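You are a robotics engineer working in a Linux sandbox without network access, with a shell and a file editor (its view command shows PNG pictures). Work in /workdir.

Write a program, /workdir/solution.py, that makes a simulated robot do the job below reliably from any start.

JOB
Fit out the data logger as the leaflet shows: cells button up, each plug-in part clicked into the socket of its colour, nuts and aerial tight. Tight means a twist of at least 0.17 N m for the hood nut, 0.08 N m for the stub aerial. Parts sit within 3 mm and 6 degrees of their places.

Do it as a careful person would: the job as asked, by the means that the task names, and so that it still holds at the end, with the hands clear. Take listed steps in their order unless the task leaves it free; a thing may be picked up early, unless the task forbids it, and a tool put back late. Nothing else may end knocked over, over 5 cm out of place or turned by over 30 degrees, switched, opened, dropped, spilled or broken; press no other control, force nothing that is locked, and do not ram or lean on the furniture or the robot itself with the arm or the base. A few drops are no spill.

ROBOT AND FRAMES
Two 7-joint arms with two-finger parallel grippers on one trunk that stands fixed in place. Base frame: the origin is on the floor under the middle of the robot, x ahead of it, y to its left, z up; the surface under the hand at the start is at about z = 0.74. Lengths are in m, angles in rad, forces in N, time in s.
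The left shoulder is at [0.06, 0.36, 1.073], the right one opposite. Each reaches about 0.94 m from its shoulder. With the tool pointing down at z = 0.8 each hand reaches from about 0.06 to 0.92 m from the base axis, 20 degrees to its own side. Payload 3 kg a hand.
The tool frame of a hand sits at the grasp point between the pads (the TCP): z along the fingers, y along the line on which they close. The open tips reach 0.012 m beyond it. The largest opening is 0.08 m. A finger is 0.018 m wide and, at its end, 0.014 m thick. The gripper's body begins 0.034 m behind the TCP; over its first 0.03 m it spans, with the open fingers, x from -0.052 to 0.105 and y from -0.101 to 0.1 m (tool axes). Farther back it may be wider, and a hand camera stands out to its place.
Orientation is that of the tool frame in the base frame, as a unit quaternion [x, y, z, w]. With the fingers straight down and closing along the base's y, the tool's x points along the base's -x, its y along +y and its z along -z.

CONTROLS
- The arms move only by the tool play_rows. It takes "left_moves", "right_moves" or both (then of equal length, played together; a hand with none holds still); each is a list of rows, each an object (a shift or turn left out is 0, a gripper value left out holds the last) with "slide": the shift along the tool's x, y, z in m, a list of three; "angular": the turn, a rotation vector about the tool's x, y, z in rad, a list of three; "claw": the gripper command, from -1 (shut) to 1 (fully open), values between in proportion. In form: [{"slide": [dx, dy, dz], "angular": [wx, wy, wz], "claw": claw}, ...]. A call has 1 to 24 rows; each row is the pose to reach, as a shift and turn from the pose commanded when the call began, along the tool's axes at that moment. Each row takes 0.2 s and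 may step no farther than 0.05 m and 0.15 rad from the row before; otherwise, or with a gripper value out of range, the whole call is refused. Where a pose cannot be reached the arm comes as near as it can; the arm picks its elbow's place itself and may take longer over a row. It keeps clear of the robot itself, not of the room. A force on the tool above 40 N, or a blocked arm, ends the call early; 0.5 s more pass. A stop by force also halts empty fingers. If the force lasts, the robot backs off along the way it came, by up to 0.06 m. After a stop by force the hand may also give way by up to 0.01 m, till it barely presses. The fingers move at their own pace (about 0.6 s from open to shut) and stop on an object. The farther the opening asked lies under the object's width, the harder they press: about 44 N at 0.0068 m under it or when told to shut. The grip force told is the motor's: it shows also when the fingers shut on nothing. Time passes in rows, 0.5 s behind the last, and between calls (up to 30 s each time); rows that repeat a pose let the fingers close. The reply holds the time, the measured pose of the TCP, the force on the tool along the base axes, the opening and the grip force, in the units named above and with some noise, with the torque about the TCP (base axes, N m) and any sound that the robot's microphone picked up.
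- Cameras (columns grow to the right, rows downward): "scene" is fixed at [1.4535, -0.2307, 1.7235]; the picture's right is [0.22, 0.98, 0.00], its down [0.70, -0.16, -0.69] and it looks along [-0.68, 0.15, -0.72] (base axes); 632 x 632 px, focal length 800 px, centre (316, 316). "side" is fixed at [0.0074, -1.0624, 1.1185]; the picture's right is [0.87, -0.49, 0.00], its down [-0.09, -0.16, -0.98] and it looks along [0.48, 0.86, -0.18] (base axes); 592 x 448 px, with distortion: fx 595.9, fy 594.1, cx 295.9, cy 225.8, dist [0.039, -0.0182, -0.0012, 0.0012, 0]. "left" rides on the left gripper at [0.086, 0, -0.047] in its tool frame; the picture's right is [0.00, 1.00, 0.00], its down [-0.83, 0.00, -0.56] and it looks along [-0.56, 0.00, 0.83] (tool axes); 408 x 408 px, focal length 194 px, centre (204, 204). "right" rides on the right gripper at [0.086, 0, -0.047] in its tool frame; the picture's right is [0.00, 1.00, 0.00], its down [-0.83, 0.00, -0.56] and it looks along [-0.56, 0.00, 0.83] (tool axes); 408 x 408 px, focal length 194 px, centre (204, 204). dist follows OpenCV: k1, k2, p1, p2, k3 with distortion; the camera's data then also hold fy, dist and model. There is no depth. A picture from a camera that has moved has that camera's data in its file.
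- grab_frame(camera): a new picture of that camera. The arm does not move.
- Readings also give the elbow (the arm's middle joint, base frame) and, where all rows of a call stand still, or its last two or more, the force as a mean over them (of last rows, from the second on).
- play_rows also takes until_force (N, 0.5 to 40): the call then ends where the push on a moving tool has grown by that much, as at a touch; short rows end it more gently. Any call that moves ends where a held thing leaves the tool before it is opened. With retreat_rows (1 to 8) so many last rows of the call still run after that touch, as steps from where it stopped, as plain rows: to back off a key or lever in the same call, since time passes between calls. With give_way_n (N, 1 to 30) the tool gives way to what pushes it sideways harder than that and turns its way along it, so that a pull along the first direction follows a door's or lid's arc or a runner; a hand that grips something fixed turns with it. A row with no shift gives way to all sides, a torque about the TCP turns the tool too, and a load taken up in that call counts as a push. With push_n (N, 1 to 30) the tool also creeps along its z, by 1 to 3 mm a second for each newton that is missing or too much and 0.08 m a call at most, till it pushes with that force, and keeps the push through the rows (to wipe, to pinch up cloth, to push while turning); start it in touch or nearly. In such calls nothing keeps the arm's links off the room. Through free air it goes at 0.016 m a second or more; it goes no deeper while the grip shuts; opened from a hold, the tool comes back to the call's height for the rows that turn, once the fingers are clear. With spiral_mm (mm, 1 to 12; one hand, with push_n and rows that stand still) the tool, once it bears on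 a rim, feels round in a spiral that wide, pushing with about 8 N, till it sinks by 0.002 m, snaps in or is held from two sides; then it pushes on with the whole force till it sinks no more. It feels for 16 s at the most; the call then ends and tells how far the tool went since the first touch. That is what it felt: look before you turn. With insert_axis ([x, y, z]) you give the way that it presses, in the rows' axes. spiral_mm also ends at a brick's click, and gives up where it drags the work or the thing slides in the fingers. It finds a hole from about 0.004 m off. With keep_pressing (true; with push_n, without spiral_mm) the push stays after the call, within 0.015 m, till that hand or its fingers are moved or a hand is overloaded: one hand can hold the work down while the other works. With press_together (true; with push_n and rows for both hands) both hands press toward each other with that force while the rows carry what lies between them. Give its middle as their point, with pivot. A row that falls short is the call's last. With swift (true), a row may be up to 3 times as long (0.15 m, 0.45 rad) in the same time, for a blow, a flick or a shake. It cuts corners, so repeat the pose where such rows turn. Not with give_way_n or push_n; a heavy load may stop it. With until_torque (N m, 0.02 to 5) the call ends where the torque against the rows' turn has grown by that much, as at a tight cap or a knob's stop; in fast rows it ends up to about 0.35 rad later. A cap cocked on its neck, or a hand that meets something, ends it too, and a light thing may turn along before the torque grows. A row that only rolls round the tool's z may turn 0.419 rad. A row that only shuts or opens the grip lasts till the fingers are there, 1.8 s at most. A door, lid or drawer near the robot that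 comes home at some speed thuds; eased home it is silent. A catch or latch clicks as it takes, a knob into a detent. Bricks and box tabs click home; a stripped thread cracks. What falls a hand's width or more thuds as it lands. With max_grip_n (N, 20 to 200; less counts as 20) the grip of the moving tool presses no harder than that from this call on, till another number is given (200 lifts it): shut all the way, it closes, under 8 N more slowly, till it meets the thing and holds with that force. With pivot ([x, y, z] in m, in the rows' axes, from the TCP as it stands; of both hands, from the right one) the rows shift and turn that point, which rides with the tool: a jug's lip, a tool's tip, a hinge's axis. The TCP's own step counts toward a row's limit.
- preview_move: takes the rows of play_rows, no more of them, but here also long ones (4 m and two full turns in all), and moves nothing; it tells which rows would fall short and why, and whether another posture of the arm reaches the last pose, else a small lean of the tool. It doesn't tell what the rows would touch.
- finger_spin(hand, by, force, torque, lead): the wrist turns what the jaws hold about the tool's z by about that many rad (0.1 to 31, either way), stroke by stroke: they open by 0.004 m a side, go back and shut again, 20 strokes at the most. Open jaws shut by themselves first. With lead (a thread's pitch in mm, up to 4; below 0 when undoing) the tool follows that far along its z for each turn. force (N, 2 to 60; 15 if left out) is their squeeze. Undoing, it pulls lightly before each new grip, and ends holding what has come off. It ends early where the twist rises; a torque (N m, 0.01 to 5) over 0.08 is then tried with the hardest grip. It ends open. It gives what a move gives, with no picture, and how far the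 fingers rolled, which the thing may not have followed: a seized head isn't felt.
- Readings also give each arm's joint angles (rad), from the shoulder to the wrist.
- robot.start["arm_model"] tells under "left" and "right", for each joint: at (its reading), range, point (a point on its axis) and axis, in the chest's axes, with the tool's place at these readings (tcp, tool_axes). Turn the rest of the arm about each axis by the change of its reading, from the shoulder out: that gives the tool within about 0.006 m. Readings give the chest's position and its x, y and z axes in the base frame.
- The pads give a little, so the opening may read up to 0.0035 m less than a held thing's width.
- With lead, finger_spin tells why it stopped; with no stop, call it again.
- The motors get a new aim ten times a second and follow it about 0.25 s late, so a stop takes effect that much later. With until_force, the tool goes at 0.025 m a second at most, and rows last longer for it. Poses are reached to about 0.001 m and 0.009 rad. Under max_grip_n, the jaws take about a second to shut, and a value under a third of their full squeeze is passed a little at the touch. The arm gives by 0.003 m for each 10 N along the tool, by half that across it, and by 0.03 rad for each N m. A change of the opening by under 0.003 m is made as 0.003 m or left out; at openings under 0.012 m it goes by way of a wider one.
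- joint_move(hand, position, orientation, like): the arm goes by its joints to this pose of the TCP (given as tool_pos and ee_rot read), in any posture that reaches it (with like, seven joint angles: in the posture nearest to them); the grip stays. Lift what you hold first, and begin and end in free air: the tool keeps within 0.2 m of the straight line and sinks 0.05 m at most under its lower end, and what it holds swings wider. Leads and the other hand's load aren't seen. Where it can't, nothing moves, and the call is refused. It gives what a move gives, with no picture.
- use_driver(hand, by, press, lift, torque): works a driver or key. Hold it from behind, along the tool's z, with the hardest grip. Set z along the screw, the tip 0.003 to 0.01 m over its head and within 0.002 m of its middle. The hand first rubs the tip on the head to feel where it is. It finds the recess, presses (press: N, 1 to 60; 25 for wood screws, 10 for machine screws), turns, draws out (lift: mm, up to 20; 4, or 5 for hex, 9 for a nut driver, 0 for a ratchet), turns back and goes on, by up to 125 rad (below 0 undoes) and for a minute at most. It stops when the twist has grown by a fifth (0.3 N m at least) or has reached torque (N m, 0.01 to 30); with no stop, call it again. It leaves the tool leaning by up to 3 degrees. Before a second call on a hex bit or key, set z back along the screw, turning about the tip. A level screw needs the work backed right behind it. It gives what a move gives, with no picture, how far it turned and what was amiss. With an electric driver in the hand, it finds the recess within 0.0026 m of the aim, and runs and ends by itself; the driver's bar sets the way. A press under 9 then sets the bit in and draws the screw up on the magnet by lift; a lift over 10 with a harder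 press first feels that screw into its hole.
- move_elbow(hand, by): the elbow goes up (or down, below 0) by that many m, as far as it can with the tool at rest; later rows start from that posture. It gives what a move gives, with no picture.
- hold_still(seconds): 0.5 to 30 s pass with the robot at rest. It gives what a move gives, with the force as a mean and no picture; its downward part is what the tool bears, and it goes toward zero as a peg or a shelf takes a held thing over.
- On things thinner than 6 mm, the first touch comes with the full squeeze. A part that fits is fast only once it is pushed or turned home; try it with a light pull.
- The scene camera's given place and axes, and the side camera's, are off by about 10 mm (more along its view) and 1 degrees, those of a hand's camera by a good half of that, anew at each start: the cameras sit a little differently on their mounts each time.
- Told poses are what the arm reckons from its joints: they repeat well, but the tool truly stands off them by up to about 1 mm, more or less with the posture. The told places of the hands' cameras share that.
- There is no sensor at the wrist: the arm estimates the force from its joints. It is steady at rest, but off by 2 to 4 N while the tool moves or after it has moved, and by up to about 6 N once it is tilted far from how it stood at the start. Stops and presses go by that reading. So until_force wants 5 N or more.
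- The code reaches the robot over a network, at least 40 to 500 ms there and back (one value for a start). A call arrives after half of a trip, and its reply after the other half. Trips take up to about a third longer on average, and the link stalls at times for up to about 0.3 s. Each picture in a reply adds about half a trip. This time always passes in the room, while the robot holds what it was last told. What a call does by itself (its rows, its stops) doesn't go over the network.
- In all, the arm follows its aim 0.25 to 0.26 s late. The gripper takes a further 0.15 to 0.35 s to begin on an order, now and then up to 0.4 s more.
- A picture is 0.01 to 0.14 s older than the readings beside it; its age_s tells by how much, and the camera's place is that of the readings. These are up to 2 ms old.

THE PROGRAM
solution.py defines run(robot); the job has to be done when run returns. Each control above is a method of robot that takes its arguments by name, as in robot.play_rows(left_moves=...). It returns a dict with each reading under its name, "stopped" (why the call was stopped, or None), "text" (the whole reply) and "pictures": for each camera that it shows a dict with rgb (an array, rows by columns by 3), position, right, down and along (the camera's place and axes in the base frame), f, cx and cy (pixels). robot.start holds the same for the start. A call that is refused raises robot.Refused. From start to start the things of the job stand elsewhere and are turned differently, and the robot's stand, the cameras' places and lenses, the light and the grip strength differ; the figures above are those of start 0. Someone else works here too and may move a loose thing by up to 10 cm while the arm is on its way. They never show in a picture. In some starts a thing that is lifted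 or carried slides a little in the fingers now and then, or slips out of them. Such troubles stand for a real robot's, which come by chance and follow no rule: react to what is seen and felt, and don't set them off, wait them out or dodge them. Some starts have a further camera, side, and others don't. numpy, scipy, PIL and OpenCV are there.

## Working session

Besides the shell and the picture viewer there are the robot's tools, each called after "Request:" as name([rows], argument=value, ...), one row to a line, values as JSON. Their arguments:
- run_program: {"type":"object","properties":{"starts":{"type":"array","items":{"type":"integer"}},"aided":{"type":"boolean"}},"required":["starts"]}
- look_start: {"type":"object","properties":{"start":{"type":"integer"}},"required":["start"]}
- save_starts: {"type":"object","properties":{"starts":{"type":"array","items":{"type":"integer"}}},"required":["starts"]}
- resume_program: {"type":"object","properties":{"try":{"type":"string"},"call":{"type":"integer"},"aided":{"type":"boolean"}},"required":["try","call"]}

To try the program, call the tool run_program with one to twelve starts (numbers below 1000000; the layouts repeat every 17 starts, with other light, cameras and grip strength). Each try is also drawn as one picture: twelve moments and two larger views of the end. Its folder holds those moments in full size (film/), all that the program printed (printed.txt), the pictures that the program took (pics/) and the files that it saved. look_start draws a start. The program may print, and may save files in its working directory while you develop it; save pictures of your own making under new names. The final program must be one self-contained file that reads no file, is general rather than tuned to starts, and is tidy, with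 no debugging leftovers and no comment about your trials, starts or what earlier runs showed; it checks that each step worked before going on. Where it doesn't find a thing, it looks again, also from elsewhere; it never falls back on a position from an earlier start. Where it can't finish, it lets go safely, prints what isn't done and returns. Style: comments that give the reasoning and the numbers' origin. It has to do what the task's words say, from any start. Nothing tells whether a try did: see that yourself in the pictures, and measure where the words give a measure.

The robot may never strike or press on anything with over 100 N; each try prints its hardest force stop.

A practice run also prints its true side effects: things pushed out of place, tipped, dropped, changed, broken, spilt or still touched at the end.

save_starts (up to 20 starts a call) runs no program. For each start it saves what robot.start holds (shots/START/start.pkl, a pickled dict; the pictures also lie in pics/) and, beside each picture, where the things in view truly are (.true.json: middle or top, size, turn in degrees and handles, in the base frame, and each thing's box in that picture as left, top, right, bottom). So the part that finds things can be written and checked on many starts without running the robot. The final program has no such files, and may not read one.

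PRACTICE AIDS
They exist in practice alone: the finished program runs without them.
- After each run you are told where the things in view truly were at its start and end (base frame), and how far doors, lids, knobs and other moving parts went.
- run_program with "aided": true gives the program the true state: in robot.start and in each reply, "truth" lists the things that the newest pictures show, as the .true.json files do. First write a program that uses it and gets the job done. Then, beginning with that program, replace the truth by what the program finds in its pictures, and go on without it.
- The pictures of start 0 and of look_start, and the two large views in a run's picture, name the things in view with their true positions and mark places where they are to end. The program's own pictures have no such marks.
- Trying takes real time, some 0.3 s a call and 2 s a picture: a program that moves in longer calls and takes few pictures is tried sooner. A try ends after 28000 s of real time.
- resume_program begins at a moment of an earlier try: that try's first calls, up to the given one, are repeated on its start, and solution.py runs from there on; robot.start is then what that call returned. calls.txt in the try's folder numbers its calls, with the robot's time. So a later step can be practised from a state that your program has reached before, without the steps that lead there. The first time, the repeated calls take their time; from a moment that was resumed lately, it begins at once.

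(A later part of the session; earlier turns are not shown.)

```bash
cd /workdir && md5sum solution.py && cat t52.py && cat t41.py
```

```text
1e9de02430bbea9f6c12dee2aea526d0  solution.py
# the last hand picture of each start of a run (the look at the aerial)
import cv2,glob,sys,numpy as np
ims=[]
for d in sorted(glob.glob('runs/%s_start*'%sys.argv[1])):
    if len(sys.argv)>2 and d[-3:] not in sys.argv[2:]: continue
    f=max(glob.glob(d+'/pics/*_[lr]*.png'),key=lambda f:int(f.split('/')[-1].split('_')[0]))
    im=cv2.resize(cv2.imread(f)[::-1,::-1][110:290,114:294],(260,260),interpolation=cv2.INTER_CUBIC)
    cv2.putText(im,d[-3:],(5,20),0,0.6,(0,0,255),2); ims.append(im)
n=min(5,len(ims))
while len(ims)%n: ims.append(ims[0]*0)
cv2.imwrite('v/a.png',np.vstack([np.hstack(ims[i:i+n]) for i in range(0,len(ims),n)]))
import cv2,glob,sys,numpy as np
ims=[]
for d in sorted(glob.glob('runs/%s_start*'%sys.argv[1])):
    f=glob.glob(d+'/film/11_*.png')[0]
    im=cv2.imread(f)[:,120:520]
    im=cv2.resize(im[60:360,100:400],(450,450),interpolation=cv2.INTER_CUBIC)
    cv2.putText(im,d[-8:],(5,20),0,0.6,(0,255,255),2)
    ims.append(im)
while len(ims)%4: ims.append(ims[0]*0)
cv2.imwrite('v/a.png',np.vstack([np.hstack(ims[i:i+4]) for i in range(0,len(ims),4)]))
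```

```bash
cd /workdir && for s in 170 171 172 173 174 175 176 177; do echo "== $s"; cat runs/037_start$s/printed.txt | tail -20; done; ls runs/037_start170 | head; python t52.py 037
```

```text
== 170
radio module: the radio module has left the fingers
radio module: the radio module has left the fingers
radio module: the fingers closed to 24 mm, not 20 mm
== 171
cell 3: the cell has left the fingers
cell 4: the cell has left the fingers
white plug: the fingers closed on nothing
aerial: the aerial has left the fingers
== 172
yellow plug: the yellow plug seems to have moved
== 173
== 174
cell 2: the cell is not where it was
cell 4: the cell has left the fingers
== 175
== 176
== 177
calls.txt
film
film.png
pics
printed.txt
solution.py
```

```bash
cd /workdir; ls -l --time-style=full-iso runs/037_start17*/printed.txt runs/037_start170/solution.py runs/037_start170/film.png; ls -l --time-style=full-iso runs/037_start170/pics | sed -n '2p;$p'; ls runs | tail -12
```

```text
-rw-r--r-- 1 agent agent 987974 1970-01-01 00:00:00.000000000 +0000 runs/037_start170/film.png
-rw-r--r-- 1 agent agent    157 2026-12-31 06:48:35.974940382 +0000 runs/037_start170/printed.txt
-rw-r--r-- 1 agent agent 118477 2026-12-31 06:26:11.770090464 +0000 runs/037_start170/solution.py
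-rw-r--r-- 1 agent agent    158 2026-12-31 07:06:58.376568444 +0000 runs/037_start171/printed.txt
-rw-r--r-- 1 agent agent     49 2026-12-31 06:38:54.460487943 +0000 runs/037_start172/printed.txt
-rw-r--r-- 1 agent agent      0 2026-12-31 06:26:26.240452173 +0000 runs/037_start173/printed.txt
-rw-r--r-- 1 agent agent     75 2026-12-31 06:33:33.870199963 +0000 runs/037_start174/printed.txt
-rw-r--r-- 1 agent agent      0 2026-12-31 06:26:25.995242161 +0000 runs/037_start175/printed.txt
-rw-r--r-- 1 agent agent      0 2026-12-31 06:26:12.336451508 +0000 runs/037_start176/printed.txt
-rw-r--r-- 1 agent agent      0 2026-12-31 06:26:11.478613309 +0000 runs/037_start177/printed.txt
-rw-r--r-- 1 agent agent    193 1970-01-01 00:00:00.000000000 +0000 000_left.json
-rw-r--r-- 1 agent agent 226849 1970-01-01 00:00:00.000000000 +0000 997_left.png
036_start166
036_start167
036_start168
036_start169
037_start170
037_start171
037_start172
037_start173
037_start174
037_start175
037_start176
037_start177
```

View /workdir/v/a.png

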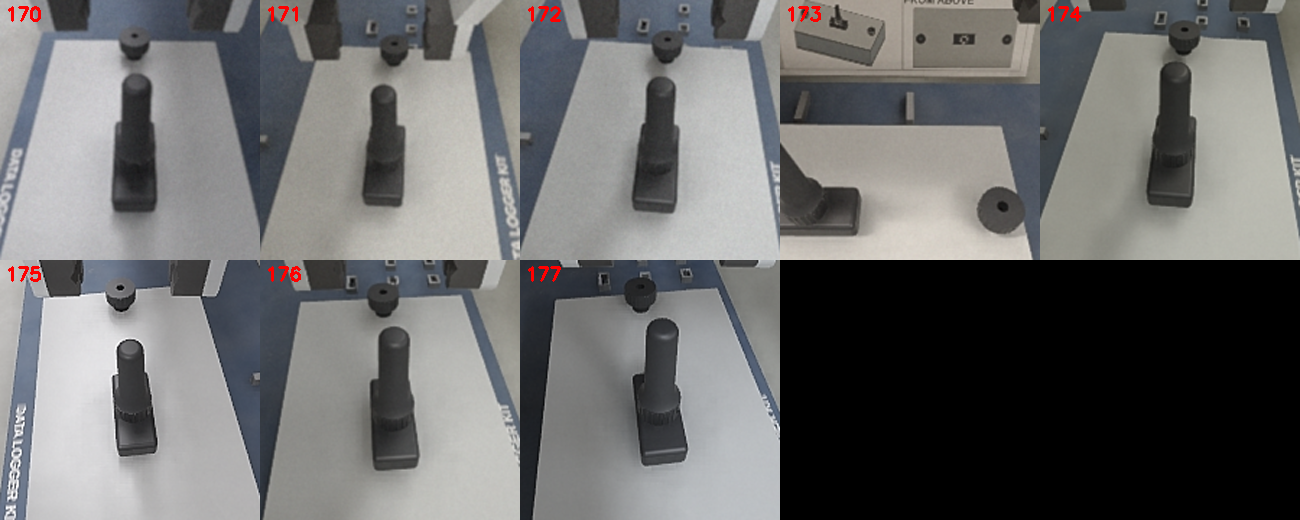

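View /workdir/runs/037_start173/film.png

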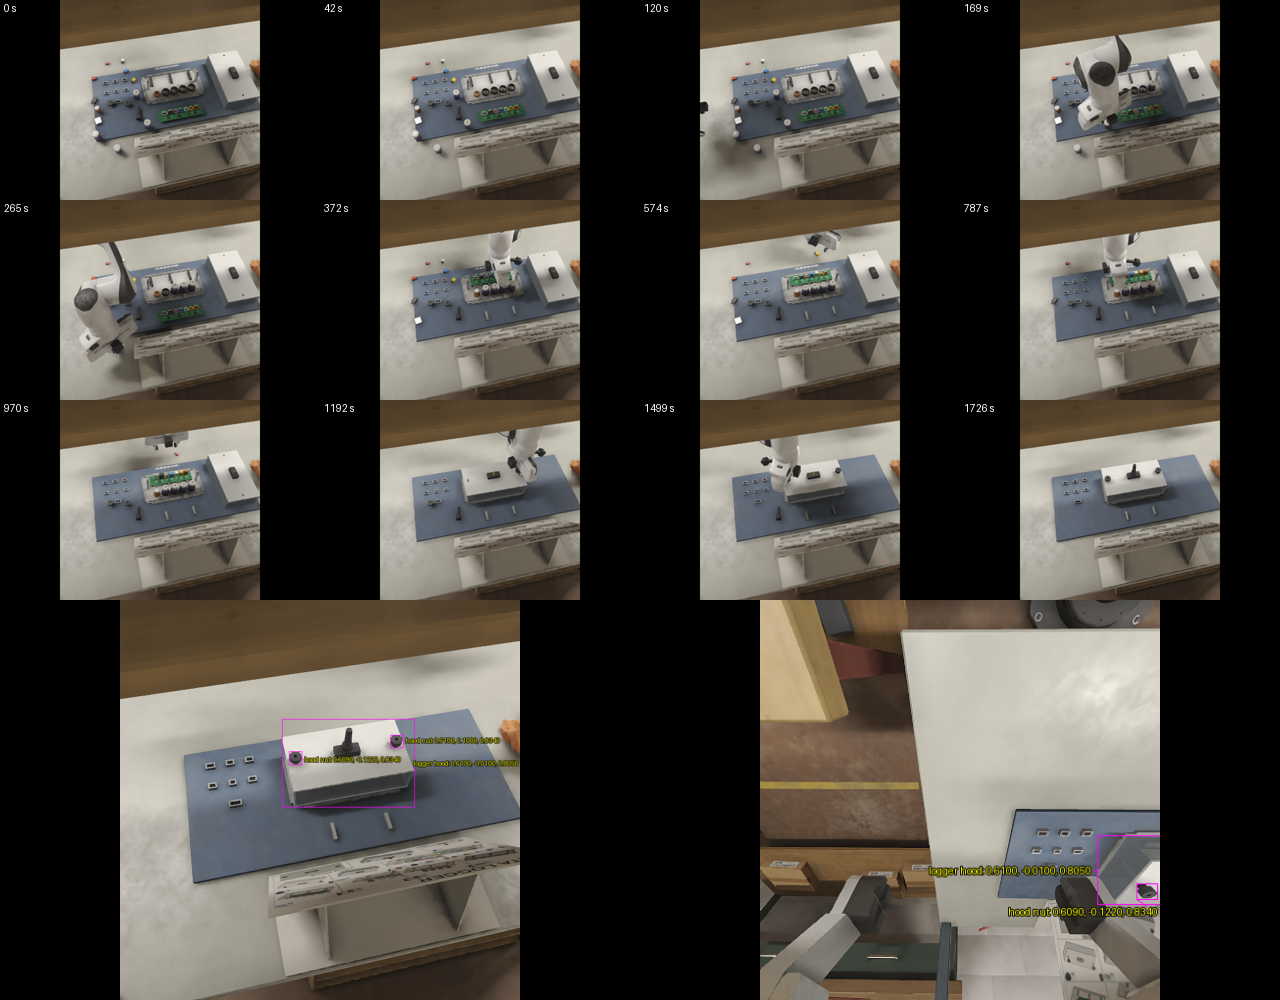

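```bash
cd /workdir && for s in 170 171 172 173 174 175 176 177; do echo "== $s"; grep -n finger_spin runs/037_start$s/calls.txt | cut -c1-220; done; tail -25 runs/037_start173/calls.txt | cut -c1-160
```

```text
== 170
1005:1005 1884.7 s finger_spin
1007:1007 1954.7 s finger_spin
1009:1009 1977.1 s finger_spin
1011:1011 1996.1 s finger_spin
1045:1045 2107.2 s finger_spin
1047:1047 2176.7 s finger_spin
1049:1049 2195.7 s finger_spin
1051:1051 2212.6 s finger_spin
1081:1081 2316.6 s finger_spin
1083:1083 2336.3 s finger_spin
1085:1085 2349.7 s finger_spin
== 171
914:914 1819.1 s finger_spin
916:916 1892.6 s finger_spin
918:918 1915.8 s finger_spin
920:920 1935.3 s finger_spin
952:952 2050.6 s finger_spin
954:954 2121.3 s finger_spin
956:956 2142.2 s finger_spin
958:958 2156.0 s finger_spin
1037:1037 2374.6 s finger_spin
1039:1039 2390.9 s finger_spin
== 172
849:849 1329.5 s finger_spin
851:851 1398.4 s finger_spin
853:853 1416.5 s finger_spin
855:855 1433.0 s finger_spin
886:886 1532.9 s finger_spin
888:888 1601.5 s finger_spin
890:890 1622.1 s finger_spin
892:892 1639.4 s finger_spin
894:894 1653.3 s finger_spin
896:896 1666.0 s finger_spin
942:942 1796.4 s finger_spin
944:944 1811.8 s finger_spin
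== 173
702:702 1192.5 s finger_spin
704:704 1262.9 s finger_spin
706:706 1284.6 s finger_spin
708:708 1301.7 s finger_spin
741:741 1422.8 s finger_spin
743:743 1493.6 s finger_spin
745:745 1514.3 s finger_spin
747:747 1530.1 s finger_spin
794:794 1667.6 s finger_spin
796:796 1688.9 s finger_spin
798:798 1703.9 s finger_spin
== 174
856:856 1540.4 s finger_spin
858:858 1611.4 s finger_spin
860:860 1629.7 s finger_spin
862:862 1645.0 s finger_spin
893:893 1753.4 s finger_spin
895:895 1825.1 s finger_spin
897:897 1845.5 s finger_spin
899:899 1860.3 s finger_spin
946:946 2006.2 s finger_spin
948:948 2022.2 s finger_spin
== 175
789:789 1478.6 s finger_spin
791:791 1549.0 s finger_spin
793:793 1569.2 s finger_spin
795:795 1585.7 s finger_spin
829:829 1697.0 s finger_spin
831:831 1766.0 s finger_spin
833:833 1786.5 s finger_spin
835:835 1801.0 s finger_spin
865:865 1917.3 s finger_spin
867:867 1976.5 s finger_spin
869:869 1990.9 s finger_spin
== 176
746:746 1305.3 s finger_spin
748:748 1374.0 s finger_spin
750:750 1396.9 s finger_spin
752:752 1416.0 s finger_spin
784:784 1520.7 s finger_spin
786:786 1589.7 s finger_spin
788:788 1609.8 s finger_spin
790:790 1625.9 s finger_spin
838:838 1771.2 s finger_spin
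840:840 1787.2 s finger_spin
== 177
837:837 1406.2 s finger_spin
839:839 1474.8 s finger_spin
841:841 1495.2 s finger_spin
843:843 1510.3 s finger_spin
875:875 1613.2 s finger_spin
877:877 1682.1 s finger_spin
879:879 1703.0 s finger_spin
881:881 1719.4 s finger_spin
928:928 1852.9 s finger_spin
930:930 1868.6 s finger_spin
790 1594.2 s grab_frame
791 1595.7 s play_rows
792 1597.7 s play_rows
793 1600.5 s play_rows
794 1667.6 s finger_spin
795 1673.0 s play_rows
796 1688.9 s finger_spin
797 1691.8 s play_rows
798 1703.9 s finger_spin
799 1705.2 s play_rows
800 1706.0 s play_rows
801 1707.2 s hold_still
802 1707.3 s grab_frame
803 1708.8 s play_rows
804 1711.6 s joint_move
805 1715.0 s joint_move
806 1716.1 s hold_still
807 1716.2 s grab_frame
808 1718.0 s joint_move
809 1719.1 s hold_still
810 1719.2 s grab_frame
811 1721.5 s joint_move
812 1722.6 s hold_still
813 1722.8 s grab_frame
814 1726.0 s joint_move
```

Request:
run_program(starts=[178,179,180,181,182,183,184,185,186])

```text
start 178: the program ran to its end; ended at 1778 s after 817 calls; force stops 0; side effects: none; picture: runs/038_start178/film.png
truly, at the start (base frame, m): lithium cell middle [0.793, -0.181, 0.775], turned -109.0 degrees; lithium cell middle [0.765, -0.23, 0.775], turned -90.0 degrees; lithium cell middle [0.82, -0.262, 0.765], turned -32.0 degrees; lithium cell middle [0.808, -0.406, 0.753], turned -173.0 degrees; desiccant canister middle [0.633, -0.325, 0.768], turned 120.0 degrees; circuit board middle [0.757, -0.01, 0.768], turned -90.0 degrees; logger hood middle [0.645, 0.255, 0.797], turned 0.0 degrees; terminal plug middle [0.442, -0.308, 0.746], turned 21.0 degrees; terminal plug middle [0.388, -0.201, 0.746], turned 150.0 degrees; terminal plug middle [0.59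, -0.22, 0.763], turned -90.0 degrees; terminal plug middle [0.5, -0.293, 0.756], turned 19.0 degrees; blade fuse middle [0.547, -0.177, 0.756], turned 47.0 degrees; memory module middle [0.615, -0.421, 0.746], turned -10.0 degrees; radio module middle [0.648, -0.207, 0.756], turned 7.0 degrees; hood nut middle [0.644, -0.244, 0.76], turned 45.0 degrees; hood nut middle [0.705, -0.24, 0.76], turned -90.0 degrees
truly, at the end (base frame, m): lithium cell middle [0.646, 0.069, 0.784], turned -47.0 degrees; lithium cell middle [0.646, 0.029, 0.784], turned -67.0 degrees; lithium cell middle [0.646, -0.01, 0.784], turned -50.0 degrees; lithium cell middle [0.646, -0.05, 0.784], turned -75.0 degrees; desiccant canister middle [0.645, -0.09, 0.776], turned 153.0 degrees; circuit board middle [0.577, -0.01, 0.776], turned -90.0 degrees; logger hood middle [0.61, -0.01, 0.805], turned -90.0 degrees; terminal plug middle [0.571, 0.062, 0.786], turned 89.0 degrees; terminal plug middle [0.571, 0.039, 0.786], turned 89.0 degrees; terminal plug middle [0.571, 0.016, 0.786], turned -90.0 degrees; terminal plug middle [0.571, -0.006, 0.786], turned 89.0 degrees; blade fuse middle [0.571, -0.029, 0.784], turned 89.0 degrees; memory module middle [0.571, -0.052, 0.789], turned 90.0 degrees; radio module middle [0.571, -0.08, 0.791], turned 90.0 degrees; hood nut middle [0.609, -0.121, 0.834], turned -20.0 degrees; hood nut middle [0.609, 0.101, 0.834], turned -99.0 degrees

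start 179: the program ran to its end; ended at 1830 s after 951 calls; force stops 0; side effects: none; picture: runs/038_start179/film.png
truly, at the start (base frame, m): lithium cell middle [0.765, -0.125, 0.775], turned -90.0 degrees; lithium cell middle [0.765, -0.18, 0.775], turned -90.0 degrees; lithium cell middle [0.82, -0.237, 0.765], turned -91.0 degrees; lithium cell middle [0.777, -0.316, 0.775], turned 152.0 degrees; desiccant canister middle [0.727, -0.345, 0.75], turned 176.0 degrees; circuit board middle [0.757, 0.04, 0.768], turned -90.0 degrees; logger hood middle [0.639, 0.365, 0.797], turned -179.0 degrees; terminal plug middle [0.604, -0.386, 0.746], turned -100.0 degrees; terminal plug middle [0.567, -0.135, 0.756], turned 26.0 degrees; terminal plug middle [0.5, -0.147, 0.756], turned -132.0 degrees; terminal plug middle [0.408, -0.218, 0.746], turned 19.0 degrees; blade fuse middle [0.489, -0.218, 0.756], turned 89.0 degrees; memory module middle [0.51, -0.341, 0.749], turned 156.0 degrees; radio module middle [0.669, -0.149, 0.756], turned 67.0 degrees; hood nut middle [0.667, -0.211, 0.76], turned -96.0 degrees; hood nut middle [0.737, -0.229, 0.76], turned -71.0 degrees
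truly, at the end (base frame, m): lithium cell middle [0.646, 0.001, 0.784], turned -15.0 degrees; lithium cell middle [0.645, 0.12, 0.784], turned -36.0 degrees; lithium cell middle [0.646, 0.04, 0.784], turned -66.0 degrees; lithium cell middle [0.645, 0.08, 0.784], turned -179.0 degrees; desiccant canister middle [0.646, -0.039, 0.776], turned -120.0 degrees; circuit board middle [0.578, 0.041, 0.776], turned -90.0 degrees; logger hood middle [0.61, 0.041, 0.805], turned 90.0 degrees; terminal plug middle [0.572, 0.113, 0.786], turned 90.0 degrees; terminal plug middle [0.572, 0.09, 0.786], turned 90.0 degrees; terminal plug middle [0.572, 0.067, 0.786], turned 90.0 degrees; terminal plug middle [0.572, 0.044, 0.786], turned 89.0 degrees; blade fuse middle [0.572, 0.022, 0.785], turned 90.0 degrees; memory module middle [0.572, -0.001, 0.789], turned -90.0 degrees; radio module middle [0.572, -0.029, 0.791], turned 90.0 degrees; hood nut middle [0.609, -0.071, 0.834], turned -69.0 degrees; hood nut middle [0.61, 0.151, 0.834], turned -52.0 degrees
cell 2: the cell has left the fingers
aerial: the aerial has slid too far to be handed over

start 180: the program ran to its end; ended at 1833 s after 912 calls; force stops 1, the hardest at 54 N; side effects: none; picture: runs/038_start180/film.png
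truly, at the start (base frame, m): lithium cell middle [0.801, -0.049, 0.775], turned -1.0 degrees; lithium cell middle [0.736, -0.069, 0.775], turned -79.0 degrees; lithium cell middle [0.874, -0.165, 0.765], turned -134.0 degrees; lithium cell middle [0.844, -0.312, 0.753], turned -8.0 degrees; desiccant canister middle [0.773, -0.245, 0.768], turned 86.0 degrees; circuit board middle [0.807, 0.09, 0.768], turned -90.0 degrees; logger hood middle [0.685, 0.322, 0.797], turned 175.0 degrees; terminal plug middle [0.518, -0.279, 0.746], turned 45.0 degrees; terminal plug middle [0.54, -0.165, 0.756], turned -91.0 degrees; terminal plug middle [0.64, -0.12, 0.763], turned -90.0 degrees; terminal plug middle [0.615, -0.117, 0.756], turned -81.0 degrees; blade fuse middle [0.558, -0.088, 0.756], turned 0.0 degrees; memory module middle [0.611, -0.282, 0.746], turned -72.0 degrees; radio module middle [0.68, -0.119, 0.756], turned -36.0 degrees; hood nut middle [0.714, -0.265, 0.76], turned 167.0 degrees; hood nut middle [0.732, -0.181, 0.76], turned 30.0 degrees
truly, at the end (base frame, m): lithium cell middle [0.696, 0.13, 0.784], turned 38.0 degrees; lithium cell middle [0.695, 0.17, 0.784], turned -50.0 degrees; lithium cell middle [0.696, 0.09, 0.784], turned -66.0 degrees; lithium cell middle [0.695, 0.051, 0.784], turned -172.0 degrees; desiccant canister middle [0.695, 0.01, 0.776], turned 108.0 degrees; circuit board middle [0.627, 0.09, 0.776], turned -90.0 degrees; logger hood middle [0.659, 0.09, 0.805], turned 90.0 degrees; terminal plug middle [0.621, 0.162, 0.786], turned 90.0 degrees; terminal plug middle [0.621, 0.139, 0.786], turned 90.0 degrees; terminal plug middle [0.621, 0.116, 0.786], turned -90.0 degrees; terminal plug middle [0.621, 0.094, 0.786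], turned 90.0 degrees; blade fuse middle [0.621, 0.071, 0.784], turned 90.0 degrees; memory module middle [0.621, 0.047, 0.789], turned 90.0 degrees; radio module middle [0.621, 0.02, 0.791], turned 90.0 degrees; hood nut middle [0.66, 0.202, 0.834], turned 117.0 degrees; hood nut middle [0.66, -0.02, 0.834], turned 23.0 degrees
cell 4: stopped (left hand): the force on the tool passed its limit at 54 N (the readings are from after the stop); the commanded pose is now the measured one

start 181: the program ran to its end; ended at 1915 s after 941 calls; force stops 0; side effects: none; picture: runs/038_start181/film.png
truly, at the start (base frame, m): lithium cell middle [0.761, -0.039, 0.775], turned 65.0 degrees; lithium cell middle [0.765, -0.13, 0.775], turned -90.0 degrees; lithium cell middle [0.846, -0.175, 0.765], turned -135.0 degrees; lithium cell middle [0.802, -0.284, 0.765], turned 70.0 degrees; desiccant canister middle [0.719, -0.144, 0.768], turned -74.0 degrees; circuit board middle [0.757, 0.09, 0.768], turned -90.0 degrees; logger hood middle [0.674, 0.389, 0.797], turned -3.0 degrees; terminal plug middle [0.401, -0.222, 0.746], turned 64.0 degrees; terminal plug middle [0.561, -0.137, 0.756], turned -173.0 degrees; terminal plug middle [0.544, -0.096, 0.756], turned -103.0 degrees; terminal plug middle [0.507, -0.11, 0.756], turned -174.0 degrees; blade fuse middle [0.51, -0.077, 0.756], turned 70.0 degrees; memory module middle [0.567, -0.267, 0.756], turned -64.0 degrees; radio module middle [0.628, -0.277, 0.753], turned -115.0 degrees; hood nut middle [0.705, -0.085, 0.76], turned -90.0 degrees; hood nut middle [0.667, -0.098, 0.76], turned 80.0 degrees
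truly, at the end (base frame, m): lithium cell middle [0.645, 0.17, 0.784], turned 77.0 degrees; lithium cell middle [0.646, 0.129, 0.784], turned -69.0 degrees; lithium cell middle [0.645, 0.049, 0.784], turned -69.0 degrees; lithium cell middle [0.645, 0.088, 0.784], turned 104.0 degrees; desiccant canister middle [0.645, 0.009, 0.776], turned -52.0 degrees; circuit board middle [0.577, 0.09, 0.776], turned -90.0 degrees; logger hood middle [0.609, 0.09, 0.805], turned -90.0 degrees; terminal plug middle [0.571, 0.162, 0.786], turned 89.0 degrees; terminal plug middle [0.571, 0.139, 0.786], turned 90.0 degrees; terminal plug middle [0.571, 0.116, 0.786], turned 90.0 degrees; terminal plug middle [0.571, 0.093, 0.786], turned 90.0 degrees; blade fuse middle [0.571, 0.071, 0.784], turned 90.0 degrees; memory module middle [0.571, 0.048, 0.789], turned 90.0 degrees; radio module middle [0.571, 0.02, 0.791], turned 90.0 degrees; hood nut middle [0.609, 0.2, 0.834], turned 56.0 degrees; hood nut middle [0.609, -0.022, 0.834], turned -21.0 degrees

start 182: the program ran to its end; ended at 2174 s after 1143 calls; force stops 0; side effects: none; picture: runs/038_start182/film.png
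truly, at the start (base frame, m): lithium cell middle [0.79, -0.117, 0.775], turned 175.0 degrees; lithium cell middle [0.865, -0.18, 0.775], turned -90.0 degrees; lithium cell middle [0.846, -0.238, 0.775], turned 2.0 degrees; lithium cell middle [0.88, -0.307, 0.775], turned -87.0 degrees; desiccant canister middle [0.758, -0.165, 0.768], turned -74.0 degrees; circuit board middle [0.857, 0.04, 0.768], turned -90.0 degrees; logger hood middle [0.745, 0.305, 0.797], turned 0.0 degrees; terminal plug middle [0.618, -0.28, 0.756], turned 93.0 degrees; terminal plug middle [0.664, -0.134, 0.756], turned 49.0 degrees; terminal plug middle [0.663, -0.176, 0.756], turned 58.0 degrees; terminal plug middle [0.497, -0.179, 0.746], turned 72.0 degrees; blade fuse middle [0.467, -0.14, 0.746], turned -174.0 degrees; memory module middle [0.656, -0.386, 0.746], turned -106.0 degrees; radio module middle [0.741, -0.25, 0.756], turned -15.0 degrees; hood nut middle [0.804, -0.252, 0.76], turned 50.0 degrees; hood nut middle [0.793, -0.298, 0.76], turned -121.0 degrees
truly, at the end (base frame, m): lithium cell middle [0.746, 0.079, 0.784], turned -140.0 degrees; lithium cell middle [0.745, -0.001, 0.784], turned -33.0 degrees; lithium cell middle [0.745, 0.119, 0.784], turned 39.0 degrees; lithium cell middle [0.745, 0.039, 0.784], turned -14.0 degrees; desiccant canister middle [0.745, -0.041, 0.776], turned -62.0 degrees; circuit board middle [0.677, 0.04, 0.776], turned -90.0 degrees; logger hood middle [0.71, 0.04, 0.805], turned -90.0 degrees; terminal plug middle [0.671, 0.112, 0.786], turned 89.0 degrees; terminal plug middle [0.671, 0.089, 0.786], turned 90.0 degrees; terminal plug middle [0.671, 0.065, 0.786], turned 90.0 degrees; terminal plug middle [0.671, 0.043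, 0.786], turned 90.0 degrees; blade fuse middle [0.671, 0.021, 0.785], turned 90.0 degrees; memory module middle [0.671, -0.003, 0.789], turned 90.0 degrees; radio module middle [0.671, -0.031, 0.791], turned 90.0 degrees; hood nut middle [0.709, -0.071, 0.834], turned -127.0 degrees; hood nut middle [0.709, 0.151, 0.834], turned -174.0 degrees
radio module: the radio module has left the fingers
radio module: the fingers closed to 12 mm, not 25 mm
radio module: the radio module has left the fingers
nut 1: the nut has left the fingers

start 183: the program ran to its end; ended at 2040 s after 971 calls; force stops 0; side effects: none; picture: runs/038_start183/film.png
truly, at the start (base frame, m): lithium cell middle [0.78, -0.183, 0.775], turned 153.0 degrees; lithium cell middle [0.677, -0.173, 0.775], turned 171.0 degrees; lithium cell middle [0.88, -0.269, 0.765], turned 124.0 degrees; lithium cell middle [0.822, -0.387, 0.765], turned 72.0 degrees; desiccant canister middle [0.762, -0.365, 0.768], turned -176.0 degrees; circuit board middle [0.807, -0.01, 0.768], turned -90.0 degrees; logger hood middle [0.695, 0.255, 0.797], turned 0.0 degrees; terminal plug middle [0.601, -0.436, 0.746], turned 18.0 degrees; terminal plug middle [0.57, -0.196, 0.756], turned 160.0 degrees; terminal plug middle [0.635, -0.178, 0.756], turned -168.0 degrees; terminal plug middle [0.46, -0.179, 0.746], turned 86.0 degrees; blade fuse middle [0.516, -0.181, 0.746], turned 65.0 degrees; memory module middle [0.439, -0.361, 0.746], turned 64.0 degrees; radio module middle [0.7, -0.325, 0.756], turned 140.0 degrees; hood nut middle [0.689, -0.416, 0.75], turned 47.0 degrees; hood nut middle [0.756, -0.275, 0.76], turned -21.0 degrees
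truly, at the end (base frame, m): lithium cell middle [0.696, 0.069, 0.784], turned -151.0 degrees; lithium cell middle [0.695, -0.011, 0.784], turned 166.0 degrees; lithium cell middle [0.695, -0.051, 0.784], turned -167.0 degrees; lithium cell middle [0.696, 0.029, 0.784], turned 119.0 degrees; desiccant canister middle [0.696, -0.091, 0.776], turned -144.0 degrees; circuit board middle [0.628, -0.01, 0.776], turned -90.0 degrees; logger hood middle [0.66, -0.011, 0.805], turned -90.0 degrees; terminal plug middle [0.622, 0.063, 0.786], turned 90.0 degrees; terminal plug middle [0.622, 0.04, 0.786], turned 90.0 degrees; terminal plug middle [0.622, 0.016, 0.786], turned 91.0 degrees; terminal plug middle [0.622, -0.006, 0.786], turned 90.0 degrees; blade fuse middle [0.622, -0.029, 0.785], turned 90.0 degrees; memory module middle [0.622, -0.052, 0.79], turned 90.0 degrees; radio module middle [0.622, -0.08, 0.792], turned 90.0 degrees; hood nut middle [0.66, -0.121, 0.834], turned -7.0 degrees; hood nut middle [0.659, 0.101, 0.834], turned -12.0 degrees
aerial: the fingers closed on nothing
aerial: the aerial seems to have moved
aerial: the aerial seems to have moved
aerial: the aerial seems to have moved

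start 184: the program ran to its end; ended at 2041 s after 1061 calls; force stops 0; side effects: none; picture: runs/038_start184/film.png
truly, at the start (base frame, m): lithium cell middle [0.878, -0.104, 0.775], turned -65.0 degrees; lithium cell middle [0.817, -0.091, 0.775], turned 5.0 degrees; lithium cell middle [0.852, -0.228, 0.775], turned -26.0 degrees; lithium cell middle [0.94, -0.335, 0.753], turned 81.0 degrees; desiccant canister middle [0.785, -0.289, 0.768], turned -150.0 degrees; circuit board middle [0.857, 0.04, 0.768], turned -90.0 degrees; logger hood middle [0.745, 0.305, 0.797], turned 0.0 degrees; terminal plug middle [0.695, -0.305, 0.756], turned 23.0 degrees; terminal plug middle [0.6, -0.216, 0.756], turned -90.0 degrees; terminal plug middle [0.663, -0.203, 0.756], turned 106.0 degrees; terminal plug middle [0.589, -0.174, 0.756], turned 100.0 degrees; blade fuse middle [0.538, -0.218, 0.746], turned -99.0 degrees; memory module middle [0.667, -0.276, 0.756], turned 171.0 degrees; radio module middle [0.739, -0.287, 0.756], turned -4.0 degrees; hood nut middle [0.827, -0.304, 0.76], turned -56.0 degrees; hood nut middle [0.741, -0.172, 0.76], turned -25.0 degrees
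truly, at the end (base frame, m): lithium cell middle [0.745, 0.078, 0.784], turned -16.0 degrees; lithium cell middle [0.745, 0.0, 0.784], turned 34.0 degrees; lithium cell middle [0.745, 0.119, 0.784], turned 10.0 degrees; lithium cell middle [0.746, 0.04, 0.784], turned 174.0 degrees; desiccant canister middle [0.745, -0.041, 0.776], turned -83.0 degrees; circuit board middle [0.677, 0.04, 0.776], turned -90.0 degrees; logger hood middle [0.709, 0.039, 0.805], turned -90.0 degrees; terminal plug middle [0.671, 0.113, 0.786], turned 90.0 degrees; terminal plug middle [0.671, 0.089, 0.786], turned 90.0 degrees; terminal plug middle [0.671, 0.066, 0.786], turned 90.0 degrees; terminal plug middle [0.671, 0.043, 0.786], turned 91.0 degrees; blade fuse middle [0.671, 0.021, 0.784], turned 90.0 degrees; memory module middle [0.671, -0.003, 0.79], turned 90.0 degrees; radio module middle [0.671, -0.03, 0.792], turned 90.0 degrees; hood nut middle [0.709, 0.15, 0.834], turned -127.0 degrees; hood nut middle [0.709, -0.072, 0.834], turned -66.0 degrees
cell 2: the cell seems to have moved
cell 4: the cell has left the fingers

start 185: the program ran to its end; ended at 2126 s after 1054 calls; force stops 0; side effects: none; picture: runs/038_start185/film.png
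truly, at the start (base frame, m): lithium cell middle [0.803, -0.053, 0.775], turned -162.0 degrees; lithium cell middle [0.815, -0.13, 0.775], turned -90.0 degrees; lithium cell middle [0.897, -0.201, 0.753], turned 78.0 degrees; lithium cell middle [0.741, -0.289, 0.765], turned 90.0 degrees; desiccant canister middle [0.688, -0.196, 0.768], turned -118.0 degrees; circuit board middle [0.807, 0.09, 0.768], turned -90.0 degrees; logger hood middle [0.695, 0.355, 0.797], turned 0.0 degrees; terminal plug middle [0.506, -0.335, 0.746], turned -171.0 degrees; terminal plug middle [0.599, -0.181, 0.756], turned 5.0 degrees; terminal plug middle [0.569, -0.17, 0.756], turned 3.0 degrees; terminal plug middle [0.465, -0.082, 0.746], turned -16.0 degrees; blade fuse middle [0.393, -0.096, 0.746], turned -3.0 degrees; memory module middle [0.615, -0.216, 0.756], turned -86.0 degrees; radio module middle [0.681, -0.276, 0.754], turned -27.0 degrees; hood nut middle [0.755, -0.085, 0.76], turned -90.0 degrees; hood nut middle [0.742, -0.165, 0.76], turned 90.0 degrees
truly, at the end (base frame, m): lithium cell middle [0.695, 0.17, 0.784], turned 56.0 degrees; lithium cell middle [0.695, 0.09, 0.784], turned -69.0 degrees; lithium cell middle [0.695, 0.05, 0.784], turned 75.0 degrees; lithium cell middle [0.695, 0.13, 0.784], turned 146.0 degrees; desiccant canister middle [0.696, 0.01, 0.776], turned -105.0 degrees; circuit board middle [0.627, 0.09, 0.776], turned -90.0 degrees; logger hood middle [0.659, 0.091, 0.805], turned -90.0 degrees; terminal plug middle [0.621, 0.162, 0.786], turned 90.0 degrees; terminal plug middle [0.621, 0.139, 0.786], turned 90.0 degrees; terminal plug middle [0.621, 0.116, 0.786], turned 90.0 degrees; terminal plug middle [0.621, 0.093, 0.786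], turned 90.0 degrees; blade fuse middle [0.621, 0.071, 0.784], turned 90.0 degrees; memory module middle [0.621, 0.047, 0.79], turned 90.0 degrees; radio module middle [0.621, 0.019, 0.791], turned 90.0 degrees; hood nut middle [0.659, -0.021, 0.834], turned 145.0 degrees; hood nut middle [0.659, 0.201, 0.834], turned 22.0 degrees
memory module: the memory module has left the fingers
aerial: the aerial has left the fingers

start 186: the program ran to its end; ended at 1693 s after 841 calls; force stops 0; side effects: none; picture: runs/038_start186/film.png
truly, at the start (base frame, m): lithium cell middle [0.718, 0.129, 0.775], turned -87.0 degrees; lithium cell middle [0.648, -0.18, 0.775], turned 121.0 degrees; lithium cell middle [0.832, -0.256, 0.765], turned 166.0 degrees; lithium cell middle [0.784, -0.387, 0.765], turned 86.0 degrees; desiccant canister middle [0.726, -0.254, 0.768], turned 134.0 degrees; circuit board middle [0.757, -0.01, 0.768], turned -90.0 degrees; logger hood middle [0.645, 0.255, 0.797], turned 0.0 degrees; terminal plug middle [0.607, -0.357, 0.756], turned -141.0 degrees; terminal plug middle [0.488, -0.187, 0.756], turned -36.0 degrees; terminal plug middle [0.519, -0.238, 0.756], turned 60.0 degrees; terminal plug middle [0.417, -0.179, 0.746], turned 81.0 degrees; blade fuse middle [0.487, -0.23, 0.756], turned 115.0 degrees; memory module middle [0.535, -0.344, 0.756], turned -22.0 degrees; radio module middle [0.674, -0.227, 0.756], turned -75.0 degrees; hood nut middle [0.705, -0.185, 0.76], turned -90.0 degrees; hood nut middle [0.647, -0.331, 0.76], turned 33.0 degrees
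truly, at the end (base frame, m): lithium cell middle [0.646, 0.069, 0.784], turned -92.0 degrees; lithium cell middle [0.646, -0.011, 0.784], turned 108.0 degrees; lithium cell middle [0.645, -0.051, 0.784], turned 145.0 degrees; lithium cell middle [0.646, 0.029, 0.784], turned 125.0 degrees; desiccant canister middle [0.645, -0.091, 0.776], turned 162.0 degrees; circuit board middle [0.578, -0.011, 0.776], turned -90.0 degrees; logger hood middle [0.609, -0.01, 0.805], turned -90.0 degrees; terminal plug middle [0.572, 0.061, 0.786], turned 89.0 degrees; terminal plug middle [0.572, 0.039, 0.786], turned 90.0 degrees; terminal plug middle [0.572, 0.016, 0.786], turned 89.0 degrees; terminal plug middle [0.572, -0.008, 0.786], turned 89.0 degrees; blade fuse middle [0.572, -0.03, 0.784], turned 89.0 degrees; memory module middle [0.572, -0.053, 0.789], turned 89.0 degrees; radio module middle [0.572, -0.081, 0.792], turned 90.0 degrees; hood nut middle [0.609, -0.122, 0.834], turned -138.0 degrees; hood nut middle [0.61, 0.1, 0.834], turned 37.0 degrees
```

```bash
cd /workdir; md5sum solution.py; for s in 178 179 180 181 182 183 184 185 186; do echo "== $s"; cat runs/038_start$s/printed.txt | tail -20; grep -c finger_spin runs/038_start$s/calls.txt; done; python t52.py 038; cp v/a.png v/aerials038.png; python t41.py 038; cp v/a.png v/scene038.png
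```

```text
1e9de02430bbea9f6c12dee2aea526d0  solution.py
== 178
11
== 179
cell 2: the cell has left the fingers
aerial: the aerial has slid too far to be handed over
10
== 180
cell 4: stopped (left hand): the force on the tool passed its limit at 54 N (the readings are from after the stop); the commanded pose is now the measured one
10
== 181
10
== 182
radio module: the radio module has left the fingers
radio module: the fingers closed to 12 mm, not 25 mm
radio module: the radio module has left the fingers
nut 1: the nut has left the fingers
11
== 183
aerial: the fingers closed on nothing
aerial: the aerial seems to have moved
aerial: the aerial seems to have moved
aerial: the aerial seems to have moved
10
== 184
cell 2: the cell seems to have moved
cell 4: the cell has left the fingers
10
== 185
memory module: the memory module has left the fingers
aerial: the aerial has left the fingers
12
== 186
10
```

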